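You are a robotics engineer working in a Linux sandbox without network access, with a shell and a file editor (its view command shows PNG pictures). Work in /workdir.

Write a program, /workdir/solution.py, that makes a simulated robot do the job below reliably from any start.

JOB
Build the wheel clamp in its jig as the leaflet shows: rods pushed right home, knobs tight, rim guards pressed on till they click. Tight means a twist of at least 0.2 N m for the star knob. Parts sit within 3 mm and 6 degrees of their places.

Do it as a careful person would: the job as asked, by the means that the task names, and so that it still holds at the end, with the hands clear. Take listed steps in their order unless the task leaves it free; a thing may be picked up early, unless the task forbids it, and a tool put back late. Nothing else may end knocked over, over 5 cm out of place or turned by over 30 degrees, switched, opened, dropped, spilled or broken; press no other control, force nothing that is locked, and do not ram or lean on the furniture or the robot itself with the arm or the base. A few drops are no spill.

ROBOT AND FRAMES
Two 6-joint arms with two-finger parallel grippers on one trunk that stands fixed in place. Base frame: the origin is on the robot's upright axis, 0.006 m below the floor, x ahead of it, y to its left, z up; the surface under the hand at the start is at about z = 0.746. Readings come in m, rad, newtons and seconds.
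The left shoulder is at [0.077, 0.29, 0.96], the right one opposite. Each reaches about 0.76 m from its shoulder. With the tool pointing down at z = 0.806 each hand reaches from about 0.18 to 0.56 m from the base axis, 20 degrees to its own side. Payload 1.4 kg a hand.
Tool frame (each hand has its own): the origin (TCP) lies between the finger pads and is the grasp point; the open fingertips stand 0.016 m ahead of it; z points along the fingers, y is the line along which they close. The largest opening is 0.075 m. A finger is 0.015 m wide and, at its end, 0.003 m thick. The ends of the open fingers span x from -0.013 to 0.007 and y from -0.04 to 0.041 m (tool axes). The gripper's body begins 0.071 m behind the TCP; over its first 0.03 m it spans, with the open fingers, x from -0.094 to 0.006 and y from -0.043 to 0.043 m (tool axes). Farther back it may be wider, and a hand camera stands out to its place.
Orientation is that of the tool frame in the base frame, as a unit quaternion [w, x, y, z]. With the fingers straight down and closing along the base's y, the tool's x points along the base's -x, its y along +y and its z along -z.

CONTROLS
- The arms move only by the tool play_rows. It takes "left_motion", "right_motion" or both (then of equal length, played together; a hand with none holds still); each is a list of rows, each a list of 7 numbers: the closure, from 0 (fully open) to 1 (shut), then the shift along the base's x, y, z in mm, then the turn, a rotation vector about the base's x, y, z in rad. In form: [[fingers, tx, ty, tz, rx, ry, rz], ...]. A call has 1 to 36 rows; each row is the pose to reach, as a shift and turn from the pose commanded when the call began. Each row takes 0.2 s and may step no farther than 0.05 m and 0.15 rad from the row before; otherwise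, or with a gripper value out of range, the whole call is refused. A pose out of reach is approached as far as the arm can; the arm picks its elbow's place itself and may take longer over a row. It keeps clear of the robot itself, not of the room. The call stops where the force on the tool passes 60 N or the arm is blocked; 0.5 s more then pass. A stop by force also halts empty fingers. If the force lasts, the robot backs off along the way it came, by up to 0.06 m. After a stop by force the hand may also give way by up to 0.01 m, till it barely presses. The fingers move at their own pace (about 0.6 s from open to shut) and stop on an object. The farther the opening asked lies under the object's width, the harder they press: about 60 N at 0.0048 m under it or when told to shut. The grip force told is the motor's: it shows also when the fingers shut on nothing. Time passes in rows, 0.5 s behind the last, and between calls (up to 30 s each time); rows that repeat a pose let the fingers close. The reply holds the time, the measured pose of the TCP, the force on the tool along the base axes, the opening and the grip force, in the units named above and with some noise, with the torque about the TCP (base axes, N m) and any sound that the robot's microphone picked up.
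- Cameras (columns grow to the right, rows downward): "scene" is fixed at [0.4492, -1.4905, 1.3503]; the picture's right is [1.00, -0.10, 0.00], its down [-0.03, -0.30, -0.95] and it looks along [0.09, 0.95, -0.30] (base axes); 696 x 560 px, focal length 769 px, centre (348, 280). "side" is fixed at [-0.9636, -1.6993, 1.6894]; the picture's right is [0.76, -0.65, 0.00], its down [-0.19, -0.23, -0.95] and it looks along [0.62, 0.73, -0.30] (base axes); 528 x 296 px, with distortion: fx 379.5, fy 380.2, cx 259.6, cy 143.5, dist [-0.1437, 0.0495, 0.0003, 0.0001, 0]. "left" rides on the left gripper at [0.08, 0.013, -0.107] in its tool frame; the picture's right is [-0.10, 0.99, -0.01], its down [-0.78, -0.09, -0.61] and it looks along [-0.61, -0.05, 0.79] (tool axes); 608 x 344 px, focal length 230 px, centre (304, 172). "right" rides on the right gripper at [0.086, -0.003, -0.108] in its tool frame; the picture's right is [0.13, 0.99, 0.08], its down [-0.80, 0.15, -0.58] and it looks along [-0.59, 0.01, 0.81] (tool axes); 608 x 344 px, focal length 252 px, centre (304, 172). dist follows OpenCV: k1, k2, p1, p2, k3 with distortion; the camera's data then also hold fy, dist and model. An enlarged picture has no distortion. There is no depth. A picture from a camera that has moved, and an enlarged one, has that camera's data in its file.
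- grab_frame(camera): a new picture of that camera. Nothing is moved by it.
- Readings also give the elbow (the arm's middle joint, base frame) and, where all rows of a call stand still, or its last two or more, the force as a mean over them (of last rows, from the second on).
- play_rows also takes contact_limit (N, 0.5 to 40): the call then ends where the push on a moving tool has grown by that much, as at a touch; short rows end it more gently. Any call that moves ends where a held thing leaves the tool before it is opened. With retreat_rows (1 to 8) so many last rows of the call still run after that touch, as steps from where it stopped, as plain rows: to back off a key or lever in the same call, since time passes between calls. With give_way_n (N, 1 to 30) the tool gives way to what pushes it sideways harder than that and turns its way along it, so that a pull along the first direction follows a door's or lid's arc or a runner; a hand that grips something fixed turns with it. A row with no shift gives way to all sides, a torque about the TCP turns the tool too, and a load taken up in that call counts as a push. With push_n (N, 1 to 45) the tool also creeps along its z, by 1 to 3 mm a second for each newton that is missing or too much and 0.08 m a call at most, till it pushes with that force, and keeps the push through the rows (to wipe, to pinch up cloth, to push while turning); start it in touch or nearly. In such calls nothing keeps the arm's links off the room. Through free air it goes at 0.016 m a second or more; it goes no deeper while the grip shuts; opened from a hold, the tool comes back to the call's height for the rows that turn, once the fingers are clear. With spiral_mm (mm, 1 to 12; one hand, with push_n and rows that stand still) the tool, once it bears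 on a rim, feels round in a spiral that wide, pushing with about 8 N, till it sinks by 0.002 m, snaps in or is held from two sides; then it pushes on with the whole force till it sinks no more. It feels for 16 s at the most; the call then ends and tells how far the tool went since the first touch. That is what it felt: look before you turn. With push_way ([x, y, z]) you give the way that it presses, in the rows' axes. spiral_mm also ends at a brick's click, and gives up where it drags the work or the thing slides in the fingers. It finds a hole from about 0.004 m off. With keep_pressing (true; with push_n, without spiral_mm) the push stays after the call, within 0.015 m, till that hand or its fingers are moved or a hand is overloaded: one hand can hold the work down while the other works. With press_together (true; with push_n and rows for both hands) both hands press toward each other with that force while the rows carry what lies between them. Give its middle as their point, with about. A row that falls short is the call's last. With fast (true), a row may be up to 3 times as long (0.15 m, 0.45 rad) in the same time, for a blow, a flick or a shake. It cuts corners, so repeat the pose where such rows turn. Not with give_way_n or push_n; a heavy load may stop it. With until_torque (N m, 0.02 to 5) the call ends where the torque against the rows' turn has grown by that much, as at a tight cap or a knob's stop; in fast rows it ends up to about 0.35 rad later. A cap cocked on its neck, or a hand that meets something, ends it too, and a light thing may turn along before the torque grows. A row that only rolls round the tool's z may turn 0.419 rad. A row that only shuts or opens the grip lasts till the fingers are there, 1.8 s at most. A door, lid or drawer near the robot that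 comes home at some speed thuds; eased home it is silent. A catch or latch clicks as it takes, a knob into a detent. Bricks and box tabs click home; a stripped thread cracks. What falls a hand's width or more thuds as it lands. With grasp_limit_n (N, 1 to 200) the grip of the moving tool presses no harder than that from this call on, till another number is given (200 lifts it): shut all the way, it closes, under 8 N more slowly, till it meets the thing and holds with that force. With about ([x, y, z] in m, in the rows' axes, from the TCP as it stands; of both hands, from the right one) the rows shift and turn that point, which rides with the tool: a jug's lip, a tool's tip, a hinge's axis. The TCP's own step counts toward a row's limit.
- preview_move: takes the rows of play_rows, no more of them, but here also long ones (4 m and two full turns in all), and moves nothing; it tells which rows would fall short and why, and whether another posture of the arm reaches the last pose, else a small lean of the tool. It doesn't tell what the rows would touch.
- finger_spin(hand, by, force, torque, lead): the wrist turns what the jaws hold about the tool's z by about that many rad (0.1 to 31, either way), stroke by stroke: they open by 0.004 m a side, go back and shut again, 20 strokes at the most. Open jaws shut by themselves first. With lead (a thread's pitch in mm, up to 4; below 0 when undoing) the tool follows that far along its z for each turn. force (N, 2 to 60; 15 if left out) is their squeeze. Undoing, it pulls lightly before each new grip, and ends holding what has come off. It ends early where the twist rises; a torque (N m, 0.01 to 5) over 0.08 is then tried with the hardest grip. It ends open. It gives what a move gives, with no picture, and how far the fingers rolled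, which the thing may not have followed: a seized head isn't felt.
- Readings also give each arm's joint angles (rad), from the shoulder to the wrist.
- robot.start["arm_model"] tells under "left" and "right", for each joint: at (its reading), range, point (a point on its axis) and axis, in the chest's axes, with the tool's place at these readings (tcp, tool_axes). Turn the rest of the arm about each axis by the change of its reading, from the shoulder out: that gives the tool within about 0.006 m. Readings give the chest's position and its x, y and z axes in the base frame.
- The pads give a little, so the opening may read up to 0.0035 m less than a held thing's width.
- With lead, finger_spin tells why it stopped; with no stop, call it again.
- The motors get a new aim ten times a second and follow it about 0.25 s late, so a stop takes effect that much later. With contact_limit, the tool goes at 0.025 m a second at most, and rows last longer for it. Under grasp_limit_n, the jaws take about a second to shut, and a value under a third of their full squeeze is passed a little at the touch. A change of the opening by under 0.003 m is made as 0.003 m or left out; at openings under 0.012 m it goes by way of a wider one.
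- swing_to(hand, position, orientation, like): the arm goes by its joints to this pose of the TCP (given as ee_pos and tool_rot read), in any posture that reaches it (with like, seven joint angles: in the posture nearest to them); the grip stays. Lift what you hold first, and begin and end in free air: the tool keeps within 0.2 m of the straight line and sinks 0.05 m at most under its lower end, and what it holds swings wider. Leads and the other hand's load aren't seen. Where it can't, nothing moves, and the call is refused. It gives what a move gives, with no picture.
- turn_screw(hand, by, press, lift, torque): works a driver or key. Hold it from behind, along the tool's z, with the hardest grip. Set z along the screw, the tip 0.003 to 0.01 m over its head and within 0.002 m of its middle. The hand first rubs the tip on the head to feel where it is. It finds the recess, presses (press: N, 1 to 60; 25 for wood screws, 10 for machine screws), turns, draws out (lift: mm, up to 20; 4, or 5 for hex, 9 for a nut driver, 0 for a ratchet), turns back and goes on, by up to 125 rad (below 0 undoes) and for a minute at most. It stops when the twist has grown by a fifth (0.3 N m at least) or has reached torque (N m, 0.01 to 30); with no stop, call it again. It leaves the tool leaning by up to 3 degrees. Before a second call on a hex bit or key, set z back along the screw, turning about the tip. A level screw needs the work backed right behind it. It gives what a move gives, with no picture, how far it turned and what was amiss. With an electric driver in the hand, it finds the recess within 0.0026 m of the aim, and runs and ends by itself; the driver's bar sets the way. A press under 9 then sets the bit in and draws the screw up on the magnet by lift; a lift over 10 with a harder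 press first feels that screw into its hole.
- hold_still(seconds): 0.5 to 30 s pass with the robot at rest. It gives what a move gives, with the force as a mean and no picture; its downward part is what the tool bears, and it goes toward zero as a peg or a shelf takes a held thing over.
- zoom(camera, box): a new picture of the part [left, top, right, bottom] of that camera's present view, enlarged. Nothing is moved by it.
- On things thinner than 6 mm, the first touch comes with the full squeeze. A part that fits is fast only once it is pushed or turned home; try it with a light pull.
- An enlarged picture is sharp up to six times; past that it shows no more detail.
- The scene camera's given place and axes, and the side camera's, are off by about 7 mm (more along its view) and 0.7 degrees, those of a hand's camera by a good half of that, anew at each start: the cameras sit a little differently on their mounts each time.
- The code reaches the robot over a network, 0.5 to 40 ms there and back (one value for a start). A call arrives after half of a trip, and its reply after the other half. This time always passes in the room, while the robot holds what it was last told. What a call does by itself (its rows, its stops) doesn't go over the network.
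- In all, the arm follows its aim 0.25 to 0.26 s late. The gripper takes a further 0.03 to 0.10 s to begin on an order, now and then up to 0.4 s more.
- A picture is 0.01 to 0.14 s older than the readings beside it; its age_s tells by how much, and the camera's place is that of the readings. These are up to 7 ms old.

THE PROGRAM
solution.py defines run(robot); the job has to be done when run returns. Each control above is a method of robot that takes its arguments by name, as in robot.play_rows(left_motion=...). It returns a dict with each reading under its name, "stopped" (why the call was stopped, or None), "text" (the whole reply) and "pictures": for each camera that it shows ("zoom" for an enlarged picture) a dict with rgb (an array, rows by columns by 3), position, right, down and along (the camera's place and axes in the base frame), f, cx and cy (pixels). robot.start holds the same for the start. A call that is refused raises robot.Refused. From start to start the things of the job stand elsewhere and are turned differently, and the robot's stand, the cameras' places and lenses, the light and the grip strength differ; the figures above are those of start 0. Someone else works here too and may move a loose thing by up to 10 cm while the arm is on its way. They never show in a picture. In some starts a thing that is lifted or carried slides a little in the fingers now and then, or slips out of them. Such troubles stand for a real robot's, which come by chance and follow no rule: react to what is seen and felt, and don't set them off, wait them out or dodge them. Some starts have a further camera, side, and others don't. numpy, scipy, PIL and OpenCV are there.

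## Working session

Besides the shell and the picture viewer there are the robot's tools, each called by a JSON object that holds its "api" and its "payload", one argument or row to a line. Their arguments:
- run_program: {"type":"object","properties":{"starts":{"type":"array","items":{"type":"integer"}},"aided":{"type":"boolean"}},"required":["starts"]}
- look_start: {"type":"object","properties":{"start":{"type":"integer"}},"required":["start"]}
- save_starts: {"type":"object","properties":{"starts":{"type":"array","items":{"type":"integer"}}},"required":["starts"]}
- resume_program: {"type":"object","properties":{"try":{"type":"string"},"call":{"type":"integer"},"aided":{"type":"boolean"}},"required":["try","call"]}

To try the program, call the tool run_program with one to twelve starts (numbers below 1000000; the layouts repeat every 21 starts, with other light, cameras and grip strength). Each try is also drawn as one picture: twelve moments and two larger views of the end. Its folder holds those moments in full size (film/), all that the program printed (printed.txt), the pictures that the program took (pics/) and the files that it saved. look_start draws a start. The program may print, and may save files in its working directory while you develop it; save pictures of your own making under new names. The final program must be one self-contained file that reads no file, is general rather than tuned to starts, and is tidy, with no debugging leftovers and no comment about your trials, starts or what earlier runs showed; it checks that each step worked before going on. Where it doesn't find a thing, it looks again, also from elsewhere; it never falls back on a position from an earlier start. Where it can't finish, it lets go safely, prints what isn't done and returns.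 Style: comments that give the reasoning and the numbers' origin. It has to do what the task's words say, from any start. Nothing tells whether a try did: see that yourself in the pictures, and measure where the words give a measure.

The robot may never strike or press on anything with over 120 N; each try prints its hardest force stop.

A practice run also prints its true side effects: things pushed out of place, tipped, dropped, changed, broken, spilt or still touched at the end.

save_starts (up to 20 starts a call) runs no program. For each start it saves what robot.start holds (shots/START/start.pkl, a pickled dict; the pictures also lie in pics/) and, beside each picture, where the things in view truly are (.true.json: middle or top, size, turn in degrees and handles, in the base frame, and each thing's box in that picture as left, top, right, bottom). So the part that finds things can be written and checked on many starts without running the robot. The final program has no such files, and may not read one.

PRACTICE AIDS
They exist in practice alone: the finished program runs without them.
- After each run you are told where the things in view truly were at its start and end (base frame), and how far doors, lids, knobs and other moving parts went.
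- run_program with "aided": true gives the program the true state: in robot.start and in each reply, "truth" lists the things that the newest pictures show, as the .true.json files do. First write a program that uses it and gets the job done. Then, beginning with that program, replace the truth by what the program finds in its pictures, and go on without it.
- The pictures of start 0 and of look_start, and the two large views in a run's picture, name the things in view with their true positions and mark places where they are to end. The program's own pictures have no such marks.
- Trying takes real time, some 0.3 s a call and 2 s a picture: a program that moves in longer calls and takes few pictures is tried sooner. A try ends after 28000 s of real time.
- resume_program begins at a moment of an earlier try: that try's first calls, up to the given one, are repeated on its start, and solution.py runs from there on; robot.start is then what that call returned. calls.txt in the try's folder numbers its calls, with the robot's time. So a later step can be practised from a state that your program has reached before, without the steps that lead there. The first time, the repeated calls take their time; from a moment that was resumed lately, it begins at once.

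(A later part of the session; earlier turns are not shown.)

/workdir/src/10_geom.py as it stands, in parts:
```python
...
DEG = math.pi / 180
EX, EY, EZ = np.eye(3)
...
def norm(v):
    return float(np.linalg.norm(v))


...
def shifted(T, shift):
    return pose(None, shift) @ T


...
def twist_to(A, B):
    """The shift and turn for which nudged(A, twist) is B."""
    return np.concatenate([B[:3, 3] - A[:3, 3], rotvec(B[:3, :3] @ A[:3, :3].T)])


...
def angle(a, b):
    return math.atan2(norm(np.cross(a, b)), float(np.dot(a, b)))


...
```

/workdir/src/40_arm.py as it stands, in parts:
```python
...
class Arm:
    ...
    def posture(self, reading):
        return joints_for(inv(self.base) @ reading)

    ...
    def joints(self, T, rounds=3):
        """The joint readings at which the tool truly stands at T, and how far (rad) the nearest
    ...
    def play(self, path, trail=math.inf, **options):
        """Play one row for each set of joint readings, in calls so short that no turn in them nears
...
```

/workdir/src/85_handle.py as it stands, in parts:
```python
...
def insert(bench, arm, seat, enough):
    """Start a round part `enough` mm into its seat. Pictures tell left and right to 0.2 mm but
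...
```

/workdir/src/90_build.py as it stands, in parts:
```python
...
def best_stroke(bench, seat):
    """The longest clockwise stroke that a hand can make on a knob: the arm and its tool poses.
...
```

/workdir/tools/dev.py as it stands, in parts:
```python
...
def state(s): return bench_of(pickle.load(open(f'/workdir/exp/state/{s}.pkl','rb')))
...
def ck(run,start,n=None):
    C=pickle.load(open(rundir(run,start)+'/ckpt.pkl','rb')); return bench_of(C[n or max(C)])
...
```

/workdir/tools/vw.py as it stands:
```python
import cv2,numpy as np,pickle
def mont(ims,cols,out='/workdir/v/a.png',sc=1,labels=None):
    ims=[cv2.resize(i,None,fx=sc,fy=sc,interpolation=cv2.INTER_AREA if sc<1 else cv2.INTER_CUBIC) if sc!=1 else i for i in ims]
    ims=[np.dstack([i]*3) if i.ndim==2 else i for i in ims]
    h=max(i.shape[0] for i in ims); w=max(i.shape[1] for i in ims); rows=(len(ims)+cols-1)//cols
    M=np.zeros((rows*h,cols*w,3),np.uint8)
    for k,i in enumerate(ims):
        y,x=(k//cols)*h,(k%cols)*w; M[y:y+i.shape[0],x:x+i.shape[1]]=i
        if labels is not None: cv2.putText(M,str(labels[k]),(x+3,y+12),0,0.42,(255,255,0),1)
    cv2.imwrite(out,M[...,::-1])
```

{"api": "run_program", "payload": {
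  "starts": [8,9,10,11,12,13,14,18],
  "aided": true
}}

```text
start 8: the program ran to its end; ended at 1831 s after 1206 calls; force stops 0; side effects: none; picture: runs/039_start8/film.png
truly, at the start (base frame, m): end bracket middle [0.666, 0.368, 0.754], turned 148.0 degrees; head carriage middle [0.426, 0.538, 0.761], turned 78.0 degrees; sliding bracket middle [0.459, 0.358, 0.761], turned -74.0 degrees; guide rod middle [0.3, 0.119, 0.759], turned -2.0 degrees; guide rod middle [0.36, 0.113, 0.754], turned -93.0 degrees; clamp claw middle [0.245, -0.399, 0.771], turned 123.0 degrees; clamp claw middle [0.259, 0.123, 0.771], turned -54.0 degrees; clamp claw middle [0.561, -0.174, 0.771], turned -171.0 degrees; clamp claw middle [0.431, -0.338, 0.771], turned 68.0 degrees; star knob middle [0.576, -0.123, 0.754], turned -168.0 degrees; rim guard middle [0.271, -0.082, 0.748], turned 161.0 degrees; rim guard middle [0.257, -0.213, 0.748], turned -22.0 degrees; rim guard middle [0.241, -0.257, 0.748], turned 35.0 degrees; rim guard middle [0.256, -0.344, 0.748], turned -17.0 degrees
truly, at the end (base frame, m): end bracket middle [0.495, 0.246, 0.787], turned -92.0 degrees; head carriage middle [0.491, 0.119, 0.794], turned 88.0 degrees; sliding bracket middle [0.488, -0.006, 0.794], turned -92.0 degrees; guide rod middle [0.452, 0.098, 0.786], turned 178.0 degrees; guide rod middle [0.529, 0.096, 0.786], turned -2.0 degrees; clamp claw middle [0.413, -0.004, 0.815], turned -132.0 degrees; clamp claw middle [0.57, 0.243, 0.815], turned 174.0 degrees; clamp claw middle [0.42, 0.247, 0.815], turned 75.0 degrees; star knob middle [0.488, -0.006, 0.817], turned -113.0 degrees; rim guard middle [0.57, 0.243, 0.846], turned 118.0 degrees; rim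 guard middle [0.42, 0.247, 0.846], turned 139.0 degrees; rim guard middle [0.413, -0.004, 0.846], turned -82.0 degrees

start 9: the program ran to its end; ended at 914 s after 572 calls; force stops 0; side effects: none; picture: runs/039_start9/film.png
truly, at the start (base frame, m): end bracket middle [0.624, 0.384, 0.757], turned 62.0 degrees; head carriage middle [0.375, 0.269, 0.764], turned -45.0 degrees; sliding bracket middle [0.658, 0.209, 0.764], turned -167.0 degrees; guide rod middle [0.315, -0.003, 0.748], turned 180.0 degrees; guide rod middle [0.394, 0.004, 0.762], turned -180.0 degrees; clamp claw middle [0.629, -0.297, 0.773], turned -30.0 degrees; clamp claw middle [0.468, -0.34, 0.773], turned 4.0 degrees; clamp claw middle [0.478, -0.209, 0.773], turned 84.0 degrees; clamp claw middle [0.462, -0.395, 0.773], turned 66.0 degrees; star knob middle [0.679, -0.206, 0.757], turned -110.0 degrees; star knob middle [0.532, -0.257, 0.757], turned -139.0 degrees; rim guard middle [0.426, -0.212, 0.751], turned -86.0 degrees; rim guard middle [0.352, -0.373, 0.758], turned 72.0 degrees; rim guard middle [0.317, -0.46, 0.751], turned -79.0 degrees; rim guard middle [0.46, -0.544, 0.751], turned -19.0 degrees
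truly, at the end (base frame, m): end bracket middle [0.537, 0.137, 0.79], turned -90.0 degrees; head carriage middle [0.538, 0.009, 0.797], turned -90.0 degrees; sliding bracket middle [0.538, -0.116, 0.797], turned -90.0 degrees; guide rod middle [0.499, -0.012, 0.789], turned -180.0 degrees; guide rod middle [0.576, -0.012, 0.789], turned -180.0 degrees; clamp claw middle [0.629, -0.297, 0.773], turned -30.0 degrees; clamp claw middle [0.468, -0.34, 0.773], turned 4.0 degrees; clamp claw middle [0.375, -0.158, 0.773], turned 71.0 degrees; clamp claw middle [0.462, -0.395, 0.773], turned 66.0 degrees; star knob middle [0.679, -0.206, 0.757], turned -110.0 degrees; star knob middle [0.538, 0.009, 0.823], turned 62.0 degrees; rim guard middle [0.426, -0.212, 0.751], turned -86.0 degrees; rim guard middle [0.352, -0.373, 0.758], turned 72.0 degrees; rim guard middle [0.317, -0.46, 0.751], turned -79.0 degrees; rim guard middle [0.46, -0.544, 0.751], turned -19.0 degrees

start 10: the program ran to its end; ended at 1911 s after 1264 calls; force stops 0; side effects: none; picture: runs/039_start10/film.png
truly, at the start (base frame, m): end bracket middle [0.38, 0.405, 0.755], turned -12.0 degrees; head carriage middle [0.293, 0.28, 0.761], turned -172.0 degrees; sliding bracket middle [0.592, 0.355, 0.761], turned 106.0 degrees; guide rod middle [0.259, 0.016, 0.759], turned 175.0 degrees; guide rod middle [0.347, -0.029, 0.746], turned 175.0 degrees; clamp claw middle [0.486, -0.345, 0.771], turned -160.0 degrees; clamp claw middle [0.589, -0.344, 0.771], turned 135.0 degrees; clamp claw middle [0.389, -0.475, 0.771], turned -144.0 degrees; clamp claw middle [0.423, -0.242, 0.771], turned 27.0 degrees; star knob middle [0.495, -0.278, 0.754], turned -57.0 degrees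; star knob middle [0.423, -0.37, 0.754], turned 22.0 degrees; rim guard middle [0.239, -0.175, 0.748], turned -142.0 degrees; rim guard middle [0.251, -0.239, 0.758], turned -108.0 degrees; rim guard middle [0.188, -0.281, 0.748], turned -109.0 degrees; rim guard middle [0.222, -0.451, 0.75], turned -81.0 degrees; leaflet middle [0.685, 0.032, 0.872], turned -82.0 degrees
truly, at the end (base frame, m): end bracket middle [0.461, 0.149, 0.787], turned -94.0 degrees; head carriage middle [0.451, 0.024, 0.794], turned 85.0 degrees; sliding bracket middle [0.441, -0.099, 0.794], turned 85.0 degrees; guide rod middle [0.487, -0.001, 0.786], turned -5.0 degrees; guide rod middle [0.411, 0.006, 0.786], turned -5.0 degrees; clamp claw middle [0.515, -0.106, 0.815], turned 69.0 degrees; clamp claw middle [0.386, 0.153, 0.815], turned -160.0 degrees; clamp claw middle [0.367, -0.093, 0.815], turned -138.0 degrees; star knob middle [0.451, 0.024, 0.817], turned 71.0 degrees; star knob middle [0.441, -0.099, 0.817], turned -109.0 degrees; rim guard middle [0.386, 0.153, 0.846], turned 57.0 degrees; rim guard middle [0.515, -0.106, 0.846], turned -86.0 degrees; rim guard middle [0.367, -0.093, 0.846], turned -155.0 degrees

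start 11: the program ran to its end; ended at 2372 s after 1789 calls; force stops 0; side effects: none; picture: runs/039_start11/film.png
truly, at the start (base frame, m): end bracket middle [0.734, 0.126, 0.757], turned 102.0 degrees; head carriage middle [0.46, 0.256, 0.764], turned -33.0 degrees; sliding bracket middle [0.736, 0.271, 0.764], turned -108.0 degrees; guide rod middle [0.351, -0.042, 0.748], turned -4.0 degrees; guide rod middle [0.428, -0.056, 0.762], turned -5.0 degrees; clamp claw middle [0.432, -0.281, 0.773], turned -167.0 degrees; clamp claw middle [0.463, -0.092, 0.773], turned 165.0 degrees; clamp claw middle [0.5, -0.329, 0.773], turned 21.0 degrees; clamp claw middle [0.364, -0.249, 0.773], turned -175.0 degrees; star knob middle [0.597, -0.385, 0.757], turned 7.0 degrees; star knob middle [0.547, -0.558, 0.757], turned -85.0 degrees; rim guard middle [0.336, -0.291, 0.751], turned 119.0 degrees; rim guard middle [0.367, -0.413, 0.759], turned 111.0 degrees; rim guard middle [0.36, -0.476, 0.759], turned -157.0 degrees; rim guard middle [0.316, -0.56, 0.751], turned 155.0 degrees
truly, at the end (base frame, m): end bracket middle [0.583, 0.06, 0.789], turned -96.0 degrees; head carriage middle [0.571, -0.065, 0.796], turned -95.0 degrees; sliding bracket middle [0.559, -0.188, 0.796], turned -96.0 degrees; guide rod middle [0.531, -0.082, 0.789], turned -5.0 degrees; guide rod middle [0.607, -0.09, 0.789], turned -5.0 degrees; clamp claw middle [0.486, -0.18, 0.817], turned 180.0 degrees; clamp claw middle [0.474, -0.1, 0.752], turned -146.0 degrees; clamp claw middle [0.633, -0.195, 0.817], turned 55.0 degrees; clamp claw middle [0.509, 0.066, 0.817], turned -159.0 degrees; star knob middle [0.571, -0.065, 0.82], turned 20.0 degrees;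 star knob middle [0.559, -0.188, 0.82], turned -41.0 degrees; rim guard middle [0.456, -0.075, 0.751], turned 166.0 degrees; rim guard middle [0.477, 0.002, 0.751], turned 39.0 degrees; rim guard middle [0.563, 0.162, 0.751], turned 175.0 degrees; rim guard middle [0.316, -0.56, 0.751], turned 155.0 degrees

start 12: the program ran to its end; ended at 1777 s after 1159 calls; force stops 0; side effects: none; picture: runs/039_start12/film.png
truly, at the start (base frame, m): end bracket middle [0.345, 0.506, 0.746], turned -114.0 degrees; head carriage middle [0.242, 0.305, 0.753], turned -21.0 degrees; sliding bracket middle [0.443, 0.295, 0.753], turned -112.0 degrees; guide rod middle [0.26, 0.036, 0.751], turned 7.0 degrees; guide rod middle [0.308, 0.041, 0.751], turned 7.0 degrees; clamp claw middle [0.475, -0.341, 0.763], turned 96.0 degrees; clamp claw middle [0.497, -0.144, 0.763], turned 16.0 degrees; clamp claw middle [0.533, -0.313, 0.763], turned 29.0 degrees; clamp claw middle [0.427, -0.407, 0.763], turned 1.0 degrees; star knob middle [0.594, -0.286, 0.746], turned -27.0 degrees; star knob middle [0.727, -0.286, 0.746], turned -81.0 degrees; rim guard middle [0.381, -0.165, 0.74], turned -106.0 degrees; rim guard middle [0.3, -0.349, 0.75], turned -101.0 degrees; rim guard middle [0.268, -0.329, 0.74], turned -148.0 degrees; rim guard middle [0.352, -0.515, 0.74], turned 73.0 degrees; leaflet middle [0.729, 0.042, 0.863], turned -82.0 degrees
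truly, at the end (base frame, m): end bracket middle [0.434, 0.189, 0.779], turned -83.0 degrees; head carriage middle [0.449, 0.063, 0.786], turned -84.0 degrees; sliding bracket middle [0.463, -0.061, 0.786], turned -83.0 degrees; guide rod middle [0.49, 0.046, 0.778], turned 7.0 degrees; guide rod middle [0.413, 0.037, 0.778], turned -173.0 degrees; clamp claw middle [0.509, 0.196, 0.807], turned 173.0 degrees; clamp claw middle [0.387, -0.116, 0.741], turned 53.0 degrees; clamp claw middle [0.537, -0.053, 0.807], turned 164.0 degrees; clamp claw middle [0.36, 0.178, 0.807], turned 37.0 degrees; star knob middle [0.449, 0.063, 0.809], turned 133.0 degrees; star knob middle [0.463, -0.061, 0.809], turned -102.0 degrees; rim guard middle [0.381, -0.165, 0.74], turned -106.0 degrees; rim guard middle [0.3, -0.349, 0.75], turned -101.0 degrees; rim guard middle [0.268, -0.329, 0.74], turned -148.0 degrees; rim guard middle [0.352, -0.515, 0.74], turned 73.0 degrees

start 13: the program ran to its end; ended at 862 s after 505 calls; force stops 0; side effects: none; picture: runs/039_start13/film.png
truly, at the start (base frame, m): end bracket middle [0.521, 0.319, 0.756], turned 36.0 degrees; head carriage middle [0.32, 0.354, 0.763], turned 36.0 degrees; sliding bracket middle [0.354, 0.492, 0.763], turned 62.0 degrees; guide rod middle [0.213, 0.057, 0.748], turned 2.0 degrees; guide rod middle [0.327, -0.015, 0.748], turned -5.0 degrees; clamp claw middle [0.357, -0.242, 0.772], turned -123.0 degrees; clamp claw middle [0.572, 0.014, 0.772], turned -96.0 degrees; clamp claw middle [0.41, -0.197, 0.772], turned 11.0 degrees; clamp claw middle [0.422, -0.306, 0.772], turned -64.0 degrees; star knob middle [0.507, -0.132, 0.756], turned 17.0 degrees; star knob middle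 [0.524, -0.21, 0.756], turned -17.0 degrees; rim guard middle [0.276, -0.155, 0.75], turned 26.0 degrees; rim guard middle [0.252, -0.253, 0.759], turned -107.0 degrees; rim guard middle [0.237, -0.364, 0.758], turned 168.0 degrees; rim guard middle [0.286, -0.478, 0.75], turned 40.0 degrees
truly, at the end (base frame, m): end bracket middle [0.433, 0.177, 0.788], turned -91.0 degrees; head carriage middle [0.43, 0.055, 0.794], turned 89.0 degrees; sliding bracket middle [0.428, -0.067, 0.794], turned 89.0 degrees; guide rod middle [0.193, 0.048, 0.748], turned 3.0 degrees; guide rod middle [0.467, 0.033, 0.787], turned 179.0 degrees; clamp claw middle [0.357, -0.242, 0.772], turned -123.0 degrees; clamp claw middle [0.572, 0.014, 0.772], turned -96.0 degrees; clamp claw middle [0.321, 0.259, 0.772], turned 161.0 degrees; clamp claw middle [0.422, -0.306, 0.772], turned -64.0 degrees; star knob middle [0.507, -0.132, 0.756], turned 17.0 degrees; star knob middle [0.524, -0.21, 0.756], turned -17.0 degrees; rim guard middle [0.276, -0.155, 0.75], turned 26.0 degrees; rim guard middle [0.312, 0.011, 0.752], turned 8.0 degrees; rim guard middle [0.272, -0.1, 0.75], turned -136.0 degrees; rim guard middle [0.286, -0.478, 0.75], turned 40.0 degrees

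start 14: the program ran to its end; ended at 2130 s after 1500 calls; force stops 0; side effects: none; picture: runs/039_start14/film.png
truly, at the start (base frame, m): end bracket middle [0.527, 0.324, 0.751], turned -23.0 degrees; head carriage middle [0.314, 0.227, 0.758], turned -77.0 degrees; sliding bracket middle [0.412, 0.396, 0.758], turned 24.0 degrees; guide rod middle [0.238, 0.002, 0.743], turned 1.0 degrees; guide rod middle [0.352, -0.012, 0.743], turned -2.0 degrees; clamp claw middle [0.597, -0.341, 0.767], turned 52.0 degrees; clamp claw middle [0.637, -0.288, 0.767], turned 19.0 degrees; clamp claw middle [0.437, -0.212, 0.767], turned 59.0 degrees; clamp claw middle [0.517, -0.313, 0.767], turned -64.0 degrees; star knob middle [0.3, -0.438, 0.758], turned -140.0 degrees; star knob middle [0.448, -0.386, 0.751], turned 170.0 degrees; rim guard middle [0.284, -0.155, 0.745], turned -131.0 degrees; rim guard middle [0.245, -0.258, 0.745], turned 7.0 degrees; rim guard middle [0.367, -0.194, 0.745], turned -106.0 degrees; rim guard middle [0.4, -0.555, 0.745], turned -117.0 degrees
truly, at the end (base frame, m): end bracket middle [0.457, 0.135, 0.783], turned -88.0 degrees; head carriage middle [0.462, 0.012, 0.79], turned -88.0 degrees; sliding bracket middle [0.466, -0.11, 0.79], turned 92.0 degrees; guide rod middle [0.425, -0.01, 0.782], turned -178.0 degrees; guide rod middle [0.5, -0.008, 0.782], turned -178.0 degrees; clamp claw middle [0.539, -0.107, 0.81], turned 49.0 degrees; clamp claw middle [0.393, -0.112, 0.81], turned 9.0 degrees; clamp claw middle [0.53, 0.135, 0.81], turned 13.0 degrees; star knob middle [0.466, -0.11, 0.813], turned -158.0 degrees; star knob middle [0.462, 0.012, 0.813], turned -121.0 degrees; rim guard middle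 [0.393, -0.112, 0.841], turned -88.0 degrees; rim guard middle [0.539, -0.107, 0.841], turned -91.0 degrees; rim guard middle [0.53, 0.135, 0.841], turned 158.0 degrees

start 18: the program ran to its end; ended at 1863 s after 1207 calls; force stops 0; side effects: none; picture: runs/039_start18/film.png
truly, at the start (base frame, m): end bracket middle [0.443, 0.393, 0.75], turned 95.0 degrees; head carriage middle [0.513, 0.478, 0.757], turned -76.0 degrees; sliding bracket middle [0.346, 0.637, 0.757], turned -108.0 degrees; guide rod middle [0.315, 0.187, 0.755], turned -174.0 degrees; guide rod middle [0.363, 0.192, 0.755], turned -174.0 degrees; clamp claw middle [0.566, -0.223, 0.766], turned 54.0 degrees; clamp claw middle [0.593, -0.023, 0.766], turned 107.0 degrees; clamp claw middle [0.494, -0.163, 0.766], turned 26.0 degrees; clamp claw middle [0.705, -0.102, 0.766], turned 38.0 degrees; star knob middle [0.361, -0.121, 0.757], turned -49.0 degrees; star knob middle [0.62, -0.131, 0.749], turned 8.0 degrees; rim guard middle [0.395, 0.004, 0.744], turned 102.0 degrees; rim guard middle [0.631, 0.106, 0.746], turned -106.0 degrees; rim guard middle [0.319, -0.196, 0.744], turned 128.0 degrees; rim guard middle [0.35, -0.238, 0.751], turned -41.0 degrees
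truly, at the end (base frame, m): end bracket middle [0.492, 0.337, 0.783], turned -84.0 degrees; head carriage middle [0.505, 0.211, 0.789], turned -84.0 degrees; sliding bracket middle [0.517, 0.088, 0.789], turned -84.0 degrees; guide rod middle [0.545, 0.194, 0.782], turned 6.0 degrees; guide rod middle [0.468, 0.186, 0.782], turned -174.0 degrees; clamp claw middle [0.328, -0.34, 0.744], turned 100.0 degrees; clamp claw middle [0.338, -0.01, 0.766], turned 114.0 degrees; clamp claw middle [0.37, -0.038, 0.766], turned -37.0 degrees; clamp claw middle [0.705, -0.102, 0.766], turned 38.0 degrees; star knob middle [0.361, -0.121, 0.757], turned -49.0 degrees; star knob middle [0.505, 0.211, 0.813], turned -146.0 degrees; rim guard middle [0.395, 0.004, 0.744], turned 102.0 degrees; rim guard middle [0.369, 0.471, 0.746], turned -111.0 degrees; rim guard middle [0.319, -0.196, 0.744], turned 128.0 degrees; rim guard middle [0.35, -0.238, 0.751], turned -41.0 degrees
```

```bash
cd /workdir; cat tools/sm; for s in 8 9 10 11 12 13 14 18; do echo "== $s"; grep -E "TROUBLE|Stopped|is built|MISSED|AGAIN|STIR|DRAG|#[0-9]+ " runs/039_start$s/printed.txt | grep -v "click" | cut -c1-170 | uniq | awk '/MISSED/{printf "M%s ",$1; next}{print}' | head -24; done
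```

```text
#!/usr/bin/env python3
# sm RUN [START..]: one-line summary per start + troubles
import sys,glob,re
a=sys.argv
for d in sorted(glob.glob(f'/workdir/runs/{a[1]}_start*'),key=lambda d:int(d.split('start')[1])):
    st=d.split('start')[1]
    if a[2:] and st not in a[2:]: continue
    s=open(d+'/printed.txt').read()
    ck=[m for m in re.findall(r'\[(\d+) (\d+)s\] CKPT (.*)',s) if m[2] not in('trouble','early')]
    end=re.search(r'\[(\d+) (\d+)s\] end',s)
    print(f'== {st}: {len(ck)-1}/15 done; last',ck[-1] if ck else None,'end',end and end.groups(),'missed',s.count('MISSED'),'again',s.count('AGAIN'),'stir',s.count('STIR'),'snap',len(re.findall('snap|click',s)),'thud',s.count('thud'),'moves',s.count('] move'))
    T=re.findall(r'\[(\d+) \d+s\] TROUBLE (.*)',s); last=None; out=[]
    for n,t in T:
        if t.startswith('Traceback'):
            tb=s[s.index(f'[{n} '):]; tb=tb[tb.index('Traceback'):]; L=tb[:tb.index('CKPT')].strip().split('\n'); t=' '.join(x.strip() for x in L if x.startswith('  File'))[-45:]+' '+[x for x in L if 'Error' in x or 'Refused' in x][-1]
        if t!=last: out.append(f'{n} {t[:150]}')
        else: out[-1]+='+'
        last=t
    if out: print('    ',' | '.join(out[:9]))
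== 8
   #1032 play_rows ['heard: snap']
   #1065 play_rows ['heard: snap']
   #1124 play_rows ['heard: snap']
M[1186    #1200 play_rows ['heard: snap']
The clamp is built.
== 9
[485 762s] TROUBLE out of the left arm's reach
[509 806s] TROUBLE out of the left arm's reach
[525 832s] TROUBLE out of the left arm's reach
[539 856s] TROUBLE out of the left arm's reach
[554 881s] TROUBLE out of the left arm's reach
[569 906s] TROUBLE out of the left arm's reach
Stopped: out of the left arm's reach. Not done: star knob of the head carriage, star knob of the sliding bracket, far claw of the end bracket, far claw of the sliding bra
== 10
[334 558s] DRAG [ 0. 40.  0.]
M[860 M[909 M[925 M[940 M[999 M[1013 M[1031 M[1049 M[1067 M[1090    #1109 play_rows ['heard: snap']
   #1143 play_rows ['heard: snap']
   #1201 play_rows ['heard: snap']
   #1257 play_rows ['heard: snap']
The clamp is built.
== 11
M[554    #1089 play_rows ['heard: snap', 'stopped in row 3 (right hand): the arm was blocked; the commanded pose is now the measured one']
[1089 1646s] TROUBLE the right arm did not get there (stopped in row 3 (right hand): the arm was blocked; the commanded pose is now the measured one)
M[1156 M[1170 M[1188 M[1199 M[1213 M[1222 M[1241 [1242 1819s] TROUBLE the rim guard on the far claw of the end bracket does not go on
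M[1289 M[1300 M[1313 M[1328 M[1346 M[1362 M[1381 [1382 1949s] TROUBLE the rim guard on the far claw of the end bracket does not go on
M[1424 M[1433 M[1447 M[1461 M[1480 M[1487 M[1505 [1506 2078s] TROUBLE the rim guard on the far claw of the end bracket does not go on
M[1555 M[1570 M[1589 M[1604 M[1620 M[1629 M[1646 [1647 2209s] TROUBLE the rim guard on the far claw of the end bracket does not go on
M[1697 M[1711 M[1726 M[1736 M[1751 M[1762 M[1773 [1774 2344s] TROUBLE the rim guard on the far claw of the end bracket does not go on
Stopped: the rim guard on the far claw of the end bracket does not go on. Not done: rim guard on the far claw of the end bracket, rim guard on the far claw of the sliding
== 12
[274 396s] TROUBLE a clamp claw did not stay where it was put
[377 561s] TROUBLE a guide rod is gone from its place
M[606 M[628 M[651 [1086 1631s] TROUBLE a clamp claw is gone from its place
[1100 1659s] TROUBLE a clamp claw is gone from its place
[1114 1687s] TROUBLE a clamp claw is gone from its place
[1128 1714s] TROUBLE a clamp claw is gone from its place
[1142 1742s] TROUBLE a clamp claw is gone from its place
[1156 1771s] TROUBLE a clamp claw is gone from its place
Stopped: a clamp claw is gone from its place. Not done: near claw of the sliding bracket, rim guard on the far claw of the end bracket, rim guard on the far claw of the s
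== 13
[371 599s] DRAG [-15.31 -36.96   0.  ]
[390 638s] TROUBLE out of the right arm's reach
[401 661s] DRAG [ 15.31 -36.96   0.  ]
[409 669s] TROUBLE a guide rod did not follow the fingers
[428 718s] TROUBLE out of the right arm's reach
[435 739s] TROUBLE out of the right arm's reach
[452 761s] DRAG [ 15.31 -36.96   0.  ]
[459 768s] TROUBLE a guide rod did not follow the fingers
[502 852s] TROUBLE a guide rod is gone from its place
Stopped: a guide rod is gone from its place. Not done: near guide rod, star knob of the head carriage, star knob of the sliding bracket, far claw of the end bracket, far 
== 14
[374 570s] DRAG [ -0. -40.   0.]
M[736 M[749 M[758 M[777 M[793 M[802 M[818 [819 1229s] TROUBLE the star knob of the sliding bracket does not go on
M[1242 M[1258 M[1274    #1298 play_rows ['heard: snap']
M[1359    #1377 play_rows ['heard: snap']
   #1418 play_rows ['heard: snap']
M[1471    #1494 play_rows ['heard: snap']
The clamp is built.
== 18
[789 1196s] TROUBLE no star knob could be brought
[809 1228s] TROUBLE a star knob is gone from its place
[837 1291s] TROUBLE a star knob is gone from its place
[992 1539s] TROUBLE a star knob was not found
[1128 1736s] TROUBLE a star knob was not found
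[1203 1857s] TROUBLE the right hand has met something
Stopped: the right hand has met something. Not done: star knob of the sliding bracket, far claw of the end bracket, far claw of the sliding bracket, near claw of the end 
```

```bash
cd /workdir && cat tools/lg | head -20; tools/lg 039 9 440 510 | cut -c1-150 | tail -32; cat > /tmp/a.py <<'E'
import sys; sys.path.insert(0,'/workdir/tools')
from dev import *
b=ck('039',9,509); seat=b.seats[5]
arm,tools=best_stroke(b,seat); print(arm.side,len(tools),tools[0][:3,2])
print(arm.joints(shifted(tools,7*EZ))[1]); print(arm.joints(tools)[0][[0,-1]]); print(arm.errors[:6]/DEG,arm.errors[12:15],arm.errors[15:18]/DEG)
E
python3 /tmp/a.py
```

```text
#!/bin/bash
# lg RUN START a b [grep] [width]
awk -v a=$3 -v b=$4 'match($0,/^\[[0-9]+/){n=substr($0,2,RLENGTH-1)+0} n>=a&&n<=b&&length($0)' /workdir/runs/$1_start$2/printed.txt | grep -v "^Trying\|CKPT trouble" | grep -E "${5:-.}" | sed -E 's/ [0-9]+s\]/]/; s/  +/ /g; s/\[ /[/g' | cut -c1-${6:-130}
[441] hold 0.63 210 [-0.02 -0.01 0.03 -0.03 0.02 0.01] gap 30.8
[441] host 0.66 214 [0.84 0.22 1.87 0.12 0.24 -0.01]
[441] miss across -0.91 along -0.92 [0.32 -0. 0.43 -0.1 ]
[443] hold 0.63 210 [0.17 -0.02 -0.19 -0.01 0.08 -0.05] gap 30.8
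[443] host 0.53 255 [-1.75 0.59 1.39 -0.83 -0.04 0.02]
[443] miss across -0.43 along -2.78 [-1.34 -0.85 -0.02 -0.14]
[445] @ -0.69 0.13 -1.50 behind -1.2 [3.6 2. 0.7]
[446] @ -0.72 1.78 -3.12 behind -0.8 [-5. -3. 0.2]
[448] @ -1.39 -0.17 -9.55 pushed [4.5 3.4 8. ]
[454] host 0.54 266 [0.8 -0.56 0.15 0.59 -0.08 -0.04]
[464] host 0.51 281 [0.19 -2.63 1.21 0.28 0.15 0.04]
[475] host 0.52 283 [0.67 -3.18 0.45 0.45 0.08 -0.01]
[485] host 0.53 283 [0.94 -3.33 0.32 0.44 0.09 0.07]
[485] TROUBLE out of the left arm's reach
[489] host 0.52 263 [-0.09 -1.57 0.91 0.02 0.11 0.22]
[499] host 0.54 285 [0.74 -2.03 0.48 0.45 0.11 0.13]
[509] host 0.54 283 [1.04 -2.48 0.54 0.41 0.1 0.18]
[509] TROUBLE out of the left arm's reach
left 29 [ 0.59  0.49 -0.64]
[0.25 0.56 0.73 0.76 0.81 0.86 0.91 0.97 1.04 1.11 1.19 1.26 1.26 1.25 1.24 1.24 1.25 1.26 1.23 1.15 1.07 1.   0.93 0.87 0.81 0.76 0.72 0.69 0.49]
[[-0.75  1.17  0.68  1.06 -0.85 -1.36]
 [-0.37  1.06  0.9   0.85  0.88  1.3 ]]
[-0.34  0.51  0.17  5.18 -1.1  -1.94] [21.49  0.36  3.74] [-0.13 -0.78  0.4 ]
```

```bash
cd /workdir && tools/lg 039 11 1070 1130 | cut -c1-170 | grep -v "host\|miss" | head -40; tools/lg 039 8 1020 1205 press; tools/lg 039 10 1100 1265 press;  tools/lg 039 14 1290 1500 press
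```

```text
[1070] hold 0.35 271 [0.02 0.02 0.01 -0.03 0.21 0.14] gap 17.1
[1072] hold 0.34 272 [-0.03 0.02 0.03 0.05 -0.17 -0.01] gap 17.1
[1074] hold 0.40 276 [1.78 -0.12 -2.15 0.02 0.16 -0.08] gap 17.1
[1076] hold 0.40 275 [0.02 -0. -0.03 -0.12 -0.04 0.06] gap 17.1
[1078] hold 0.41 275 [0.05 0.01 -0.09 -0.04 -0.03 -0.01] gap 17.1
[1079] @ 0.68 -0.65 -0.29 behind -1.8 [-0.6 0.2 0.2]
[1080] @ 0.36 2.77 -1.25 behind -0.7 [-6.2 -4.4 0.2]
[1081] @ 0.50 2.33 -3.73 behind -1.2 [-3.7 -2.5 0.3]
[1082] @ 0.38 1.33 -8.91 behind -4.4 [3.1 2.9 1.8]
[1084] @ -1.79 0.17 -13.27 pushed [-2.8 -1.4 8.7]
[1086] press 10 [-4.7 -3. 13.9] False
[1087] press 16 [-0.2 -1.7 19.8] False
[1088] press 22 [4.3 -0.5 25.6] False
 #1089 play_rows ['heard: snap', 'stopped in row 3 (right hand): the arm was blocked; the commanded pose is now the measured one']
[1089] TROUBLE the right arm did not get there (stopped in row 3 (right hand): the arm was blocked; the commanded pose is now the 
[1092] hold 0.46 263 [0.68 -0.11 -0.98 -0.16 4.2 0.26] gap 17.1
[1095] hold 0.53 283 [-0.98 0.09 0.46 0.2 -16.06 -0.17] gap 17.1
[1098] lower above 5.6 behind 0.1 [-1. -0.8 6.7] [-0.08 -6.47]
[1099] lower above -0.5 behind -0.1 [-4.6 -2.3 8.6] [1.02 -4.87]
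[1102] locate rim guard 0.42 400 [-0.26 1.12 1.84 -0. 0. -4.32] dz 1.8 [-5.3 1.8 4.6]
[1104] move rim guard [400. 160. 754.] left 14.3 40 30 to [480. 150. 745.]
[1108] locate rim guard 0.70 270 [-1.23 -1.48 0.47 -0. -0. -0.22] dz 0.5 [-5.5 -0.2 3.2]
[1110] locate rim guard 0.69 262 [-0.32 0.01 0.23 -0. 0. 0.01] dz 0.7 [-5.8 -0.2 3.4]
[1113] locate rim guard 0.66 263 [0.06 1.15 -0.16 0. -0. 0.16] dz 0.5 [-5.8 0.9 3.3]
[1118] hold 0.66 216 [0.25 0.14 -0.86 0.05 0.37 0.04] gap 16.7
[1120] hold 0.71 216 [0.05 -0.01 -0.04 0.01 0.14 0.02] gap 16.7
[1121] lower above 10.7 behind -0.3 [-0.4 0.2 0.4] [-0.52 0.41]
[1122] lower above 6.8 behind 2.1 [-0.3 -0.1 1.9] [-0.62 1.11]
[1123] lower above 6.0 behind 5.1 [-4. 2.3 4.9] [-0.62 0.61]
[1126] locate rim guard 0.60 269 [1.09 9.66 5.39 0. 0. -2.14] dz 5.4 [-4. -2.3 8. ]
[1126] move rim guard [482. 159. 756.] left 8.6 45 45 to rim guard on the far claw of the end bracket
[1129] locate rim guard 0.72 391 [-0.1 1.02 1. -0. 0. 4.93] dz 1.0 [-3.5 -0.8 3.6]
[1031] press 10 [-0.4 -0.4 11. ] False
[1032] press 16 [1. -0.2 17.4] True
[1064] press 10 [0.8 0.8 9. ] False
[1065] press 16 [5.8 2.8 14.6] True
[1123] press 10 [-3.2 0.6 12.8] False
[1124] press 16 [-1.7 -0.4 17.6] True
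[1200] press 10 [3.3 1.2 11.9] True
[1109] press 10 [-3.3 1.6 8.2] True
[1142] press 10 [0.6 1.1 7.9] False
[1143] press 16 [3.3 1. 15.2] True
[1256] press 10 [0.1 0.2 11.2] False
[1257] press 16 [0.3 -0.7 16.3] True
[1296] press 10 [4.2 -0.8 10.1] False
[1297] press 16 [-0.2 2.4 14.5] False
[1298] press 22 [2.5 2.7 18.8] True
[1376] press 10 [-3.8 -1.3 7.5] False
[1377] press 16 [4.1 0.6 17. ] True
[1416] press 10 [0.7 -5.4 10. ] False
[1417] press 16 [-0.2 -4.4 14.8] False
[1418] press 22 [-1.7 -2.3 21.7] True
[1493] press 10 [-3.7 -2. 7.4] False
[1494] press 16 [-3.7 -2.6 12.2] True
```

```bash
cd /workdir && grep -l "was blocked" runs/*/printed.txt; cat > /tmp/a.py <<'E'
import sys; sys.path.insert(0,'/workdir/tools')
from dev import *
b=state(0); A={a.side:a for a in b.arms}; out=[]
for f in glob.glob('/workdir/runs/*/play.pkl'):
    for p in pickle.load(open(f,'rb')):
        a=A[p['side']]; t=twist_to(p['reading'],p['aim']); out.append((norm(t[:3]),norm(t[3:]),f.split('/')[3],p['n'],a.posture(p['aim'])-a.posture(p['reading']),p['force'],angle(p['reading'][:3,2],-EZ)/DEG))
out.sort(key=rating)
for o in out[-10:]: print('%.0f %.2f'%o[:2],*o[2:6],'%.0f'%o[6])
E
python3 /tmp/a.py; grep -n "^1089\|^1088" runs/039_start11/calls.txt | cut -c1-600
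```

```text
runs/027_start0/printed.txt
runs/036_start12/printed.txt
runs/039_start11/printed.txt
234 0.20 025_start0 127 [-0.21  0.98 -1.46  0.42  0.14 -0.31] [-1.9 -1.2  0.1] 32
234 0.19 025_start0 208 [-0.13  0.99 -1.5   0.51 -0.14 -0.22] [-1.1  1.8  0.2] 32
234 0.20 025_start0 172 [-0.14  0.99 -1.51  0.51 -0.14 -0.22] [-2.7  0.3 -0.7] 32
234 0.19 025_start0 54 [-0.13  0.98 -1.5   0.51 -0.14 -0.22] [ 0.8 -0.1 -0.1] 32
234 0.19 025_start0 144 [-0.14  0.99 -1.5   0.51 -0.14 -0.22] [-0.4 -0.5 -1.1] 32
234 0.19 025_start0 120 [-0.13  0.98 -1.5   0.51 -0.14 -0.22] [0.3 0.2 0.9] 32
234 0.20 025_start0 217 [-0.21  0.97 -1.45  0.42  0.14 -0.32] [-3.5 -1.9  0.5] 32
234 0.20 025_start0 3 [-0.14  1.02 -1.57  0.54 -0.14 -0.22] [-2.3  2.3  0. ] 32
234 0.20 025_start0 240 [-0.13  0.98 -1.5   0.5  -0.14 -0.22] [ 0.2  0.1 -1.3] 32
234 0.19 025_start0 151 [-0.21  0.98 -1.46  0.42  0.14 -0.32] [-2.2 -1.1 -0.7] 32
1088:1088 1644.4 s play_rows
1089:1089 1645.8 s play_rows
```

```bash
cd /workdir && sed -i 's/^out.sort(key=rating)/out=[o for o in out if norm(o[5])>18]; out.sort(key=rating)/; s/out\[-10:\]/out[-16:]+[o for o in out if o[2]=="039_start11" and o[3]<1095]/' /tmp/a.py; python3 /tmp/a.py; grep -B3 "was blocked" runs/036_start12/printed.txt runs/027_start0/printed.txt | grep -v TROUBLE | cut -c1-170 | head -12
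```

```text
75 0.26 029_start16 1084 [ 0.    0.02  0.06  0.19 -0.03 -0.  ] [-0.3 -0.3 24.8] 41
75 0.31 036_start12 1785 [-0.    0.02  0.03  0.26  0.01  0.01] [13.4 -4.2 22.8] 13
76 0.31 036_start12 1791 [-0.    0.03  0.03  0.24  0.02  0.01] [11.4 -2.5 38.1] 14
80 0.37 021_start0 104 [ 0.03  0.   -0.01 -0.09 -0.34 -0.01] [ -2.2 -23.8  -3. ] 43
80 0.29 029_start7 1188 [-0.    0.02  0.03  0.24 -0.03  0.01] [-1.9 -3.2 23.7] 47
81 0.29 039_start11 1087 [-0.    0.02  0.04  0.23 -0.05  0.  ] [-0.2 -1.7 19.8] 56
83 0.35 033_start16 25 [ 0.    0.06  0.    0.29 -0.   -0.  ] [10.2  1.3 24.9] 18
85 0.30 029_start16 1085 [ 0.    0.    0.09  0.2  -0.04 -0.  ] [-0.3 -1.1 27.6] 40
94 0.34 029_start7 1189 [-0.    0.02  0.03  0.29 -0.04  0.01] [-0.6 -1.7 24.4] 47
97 0.35 029_start7 1037 [-0.    0.03  0.1   0.21 -0.04  0.01] [-6.  -7.2 43.2] 31
97 0.35 029_start16 1086 [ 0.    0.02  0.07  0.26 -0.05 -0.  ] [ 3.7  1.  28.6] 41
101 0.42 036_start12 1711 [ 0.01  0.    0.03  0.38 -0.01 -0.03] [18.4 -4.7 -0.1] 20
104 0.44 033_start16 28 [ 0.01  0.08  0.01  0.36 -0.   -0.  ] [13.7  1.8 38.6] 18
105 0.38 029_start7 1190 [-0.    0.03  0.03  0.31 -0.05  0.01] [-6.2 -5.4 33. ] 47
111 0.40 039_start11 1088 [ 0.    0.02  0.07  0.31 -0.06  0.01] [ 4.3 -0.5 25.6] 54
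111 0.47 036_start12 1713 [ 0.    0.02  0.02  0.42 -0.02 -0.05] [21.1 -4.   4.1] 20
81 0.29 039_start11 1087 [-0.    0.02  0.04  0.23 -0.05  0.  ] [-0.2 -1.7 19.8] 56
111 0.40 039_start11 1088 [ 0.    0.02  0.07  0.31 -0.06  0.01] [ 4.3 -0.5 25.6] 54
runs/036_start12/printed.txt-[1716 2395s]   hold 0.35 188 [ 0.01  0.02 -0.06 -0.03 -0.26  0.07] gap 15.4
runs/036_start12/printed.txt-[1716 2395s]   host 0.12 330 [-2.3  -4.73 -0.2   0.05  0.34  0.13]
runs/036_start12/printed.txt-[1716 2395s]   miss across -5.60 along -4.69 [3.97 0.25 1.79 0.25]
runs/036_start12/printed.txt:   #1717 play_rows ['head pan, tilt: [0.031, 1.033]', 'stopped in row 1 (left hand): the arm was blocked; the commanded pose is now the measu
runs/036_start12/printed.txt-[1717 2396s] CKPT trouble
runs/036_start12/printed.txt:Trying again: the left arm did not get there (stopped in row 1 (left hand): the arm was blocked; the commanded pose is now the measured one)
--
runs/027_start0/printed.txt-[422 1592s]   host 0.51 110 [-3.79  1.59 -8.95  0.1   0.05 -0.05]
runs/027_start0/printed.txt-[422 1592s]   @press 24 [] seen across -1.06 along -0.13 up -17.05 read 2.63 -0.52 -24.62 behind 66.2 [-1.6  1.6 32.6]
runs/027_start0/printed.txt-[422 1592s] [0.535, 0.2, 0.794] 2 [ -2.1   4.2 -15.7]
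runs/027_start0/printed.txt:   #423 play_rows ['stops so far: 1', 'stopped in row 2 (left hand): the arm was blocked; the commanded pose is now the measured one']
--
```

```bash
cd /workdir && tools/lg 039 12 255 300 | cut -c1-150 | head -34; tools/lg 039 12 1080 1100; tools/lg 039 12 365 377; cat tools/show | head
```

```text
[257] locate clamp claw 0.40 292 [0.37 -0.24 -1.36 0. 0. 0.24] dz 1.9 [-2.9 -1.7 -0.2]
[261] locate clamp claw 0.41 296 [0.08 -0.55 -0.84 0. 0. -2.76] dz 1.1 [-2.8 -2.3 -1. ]
[265] hold 0.48 175 [-0.16 0.04 -0.29 0.67 -0.31 -0.1 ] gap 15.5
[267] hold 0.39 176 [0.23 -0.04 -0.26 -0.14 -0.08 -0.05] gap 15.5
[268] lower above 11.5 behind 1.9 [1.3 -0.1 5.3] [2.13 0.17]
[269] lower above 8.0 behind 2.4 [0.2 -0.9 6.8] [1.33 -0.83]
[270] lower above 4.7 behind 2.6 [0.2 -0.6 7.5] [0.63 -1.03]
[271] lower above 3.4 behind 4.6 [-0.3 -2.5 13.4] [-0.07 -1.43]
[274] locate clamp claw 0.11 313 [-34.23 9.04 21.46 -126.95 -21.53 -118.8 ] dz 0.0 [-62. 10.4 7.3]
[274] TROUBLE a clamp claw did not stay where it was put
[284] locate clamp claw 0.25 360 [4.89 0.46 -14.57 -2.12 -4.59 -4.19] dz -12.6 [-1.9 -6.6 -13.6]
[286] locate clamp claw 0.37 326 [3.9 6.45 1.59 2.94 5.55 -0.82] dz -0.8 [-0.3 -1.5 -2.9]
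[286] move clamp claw [529. -315. 761.] right 3.5 0 0 to [300. -170. 729.]
[288] locate clamp claw 0.45 290 [1.3 -0.77 1.65 -0. 0. 14.25] dz 1.6 [-2.3 -3.2 -0.5]
[288] move clamp claw [531. -316. 761.] right 3.5 0 0 to [300. -170. 729.]
[290] locate clamp claw 0.43 286 [0.71 1.59 1.96 0. 0. 2.16] dz 2.0 [-1.6 -1.6 -0.2]
[294] locate clamp claw 0.40 290 [-0.52 -0.74 0.36 0. -0. -6.08] dz 2.3 [-2.1 -2.3 0.2]
[297] locate clamp claw 0.42 290 [-0.61 -2.23 -0.88 0. -0. -5.83] dz 1.4 [-2.7 -4.6 -0.7]
[1082] host 0.39 224 [-0.45 -0.34 1.1 0.19 -0.3 0.47]
[1082] seated 0.47 [-1.12 -1.11 2.46 0.61 -0.27 0.34] [1. 1.5 -1.6]
[1084] host 0.58 233 [0.8 -0.3 1.28 1.12 -0.26 -0.19]
[1084] seated 0.49 [0.25 -1.1 0.81 0.07 0.26 0.14] [1. 1.5 -1.6]
[1084] CKPT near claw of the end bracket
[1084] move clamp claw [387. -117. 739.] right 2.7 28 ROUGH
[1086] locate clamp claw 0.20 304 [-3.66 1.78 2.11 -0. 0. -2.25] dz 2.1 [-4.5 -0.8 -0. ]
[1086] TROUBLE a clamp claw is gone from its place
[1096] locate clamp claw 0.25 362 [-3.07 -9.27 -7.95 -3.22 -5.76 1.74] dz -10.5 [-3. -6.1 -11.5]
[1098] locate clamp claw 0.39 327 [4.33 4.72 1.74 2.79 5.26 -0.77] dz -0.5 [-0.5 -2.3 -2.6]
[1098] move clamp claw [387. -118. 739.] right 2.8 28 ROUGH
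[1100] locate clamp claw 0.29 309 [-1.06 0.11 0.55 0. -0. 0.11] dz 0.5 [-1.5 -2.1 -1.6]
[1100] TROUBLE a clamp claw is gone from its place
[365] glide [-0.39 0.56 -0.56 -0.19 0.07 -0.12] [3.9 -3. 3.6]
[366] glide [-0.34 0.65 -1.34 -0.05 0.09 -0.1 ] [4.1 -2.2 5.2]
[367] glide [0.39 -0.37 -1.32 -0.06 -0.22 0.32] [-2.5 -1.4 4.1]
[368] glide [0.78 -1. -1.8 -0.28 -0.36 0.28] [2. -2.1 6.3]
[370] push [1.74 -7.11 -3.87 -1.52 -0.29 -0.29] [-5. -16.6 2.2]
[375] host 0.65 328 [-0.5 1.88 1.16 0.05 0.27 0.44]
[375] rod short 0.0 seen 1.5 score 0.45 1
[375] CKPT far guide rod
[375] move guide rod [641. -23. 736.] right 4.1 22 22 to [604. -39. 736.]
[377] locate guide rod 0.30 0 [0. 0. 0. 0. -0. 0.] dz 0.0 [150.8 -70.4 -42.1]
[377] TROUBLE a guide rod is gone from its place
#!/usr/bin/env python3
# show RUN START n1,n2,.. [cols] [scale]
import sys; sys.path.insert(0,'/workdir/tools')
from dev import *
a=sys.argv; ns=[k for p in a[3].split(',') for k in (range(int(p.split('-')[0]),int(p.split('-')[-1])+1))]
show(a[1],a[2],ns,int(a[4]) if len(a)>4 else 2,float(a[5]) if len(a)>5 else 1)
```

```bash
cd /workdir && tools/show 039 12 267,274,1100,377 2; tools/lg 039 12 240 256 move; tools/lg 039 12 60 160 "guide rod"; tools/lg 039 12 377 440 "rod" | head
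```

```text
[243] move clamp claw [496. -146. 761.] right 3.4 5 5 to [330. -120. 729.]
[246] move clamp claw [494. -147. 761.] right 3.4 5 5 to [330. -120. 729.]
[248] move clamp claw [494. -145. 761.] right 3.4 5 5 to [330. -120. 729.]
[250] move clamp claw [495. -148. 761.] right 3.4 5 5 to [330. -120. 729.]
[252] move clamp claw [494. -146. 761.] right 3.4 5 5 to [330. -120. 729.]
[107] locate guide rod 0.59 2 [-1.07 -0.31 10.41 -3.53 -0.87 -0.35] dz -1.6 [0.1 1.4 -3.5]
[112] locate guide rod 0.35 1 [0.21 -0.43 -1.98 0.03 0.04 0.67] dz -2.0 [332.8 -64.4 -17.1]
[377] locate guide rod 0.30 0 [0. 0. 0. 0. -0. 0.] dz 0.0 [150.8 -70.4 -42.1]
[377] TROUBLE a guide rod is gone from its place
[392] locate guide rod 0.29 0 [-1.34 -0.17 -0.36 -2.92 -1.1 -2.14] dz -2.2 [152.9 -82.9 -44.3]
[395] locate guide rod 0.10 0 [0. 0. 0. -2.9 -1.16 -0.01] dz -1.8 [154.2 -82.7 -43.9]
[395] locate guide rod 0.23 0 [-1.34 -0.17 -0.36 -2.92 -1.1 -2.14] dz -2.2 [152.9 -82.9 -44.3]
[398] locate guide rod 0.02 0 [0. 0. 0. -2.9 -1.16 -0.01] dz -1.8 [154.2 -82.7 -43.9]
[398] locate guide rod 0.19 0 [-1.34 -0.17 -0.36 -2.92 -1.1 -2.14] dz -2.2 [152.9 -82.9 -44.3]
[398] locate guide rod 0.02 0 [0. 0. 0. -2.9 -1.16 -0.01] dz -1.8 [154.2 -82.7 -43.9]
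```

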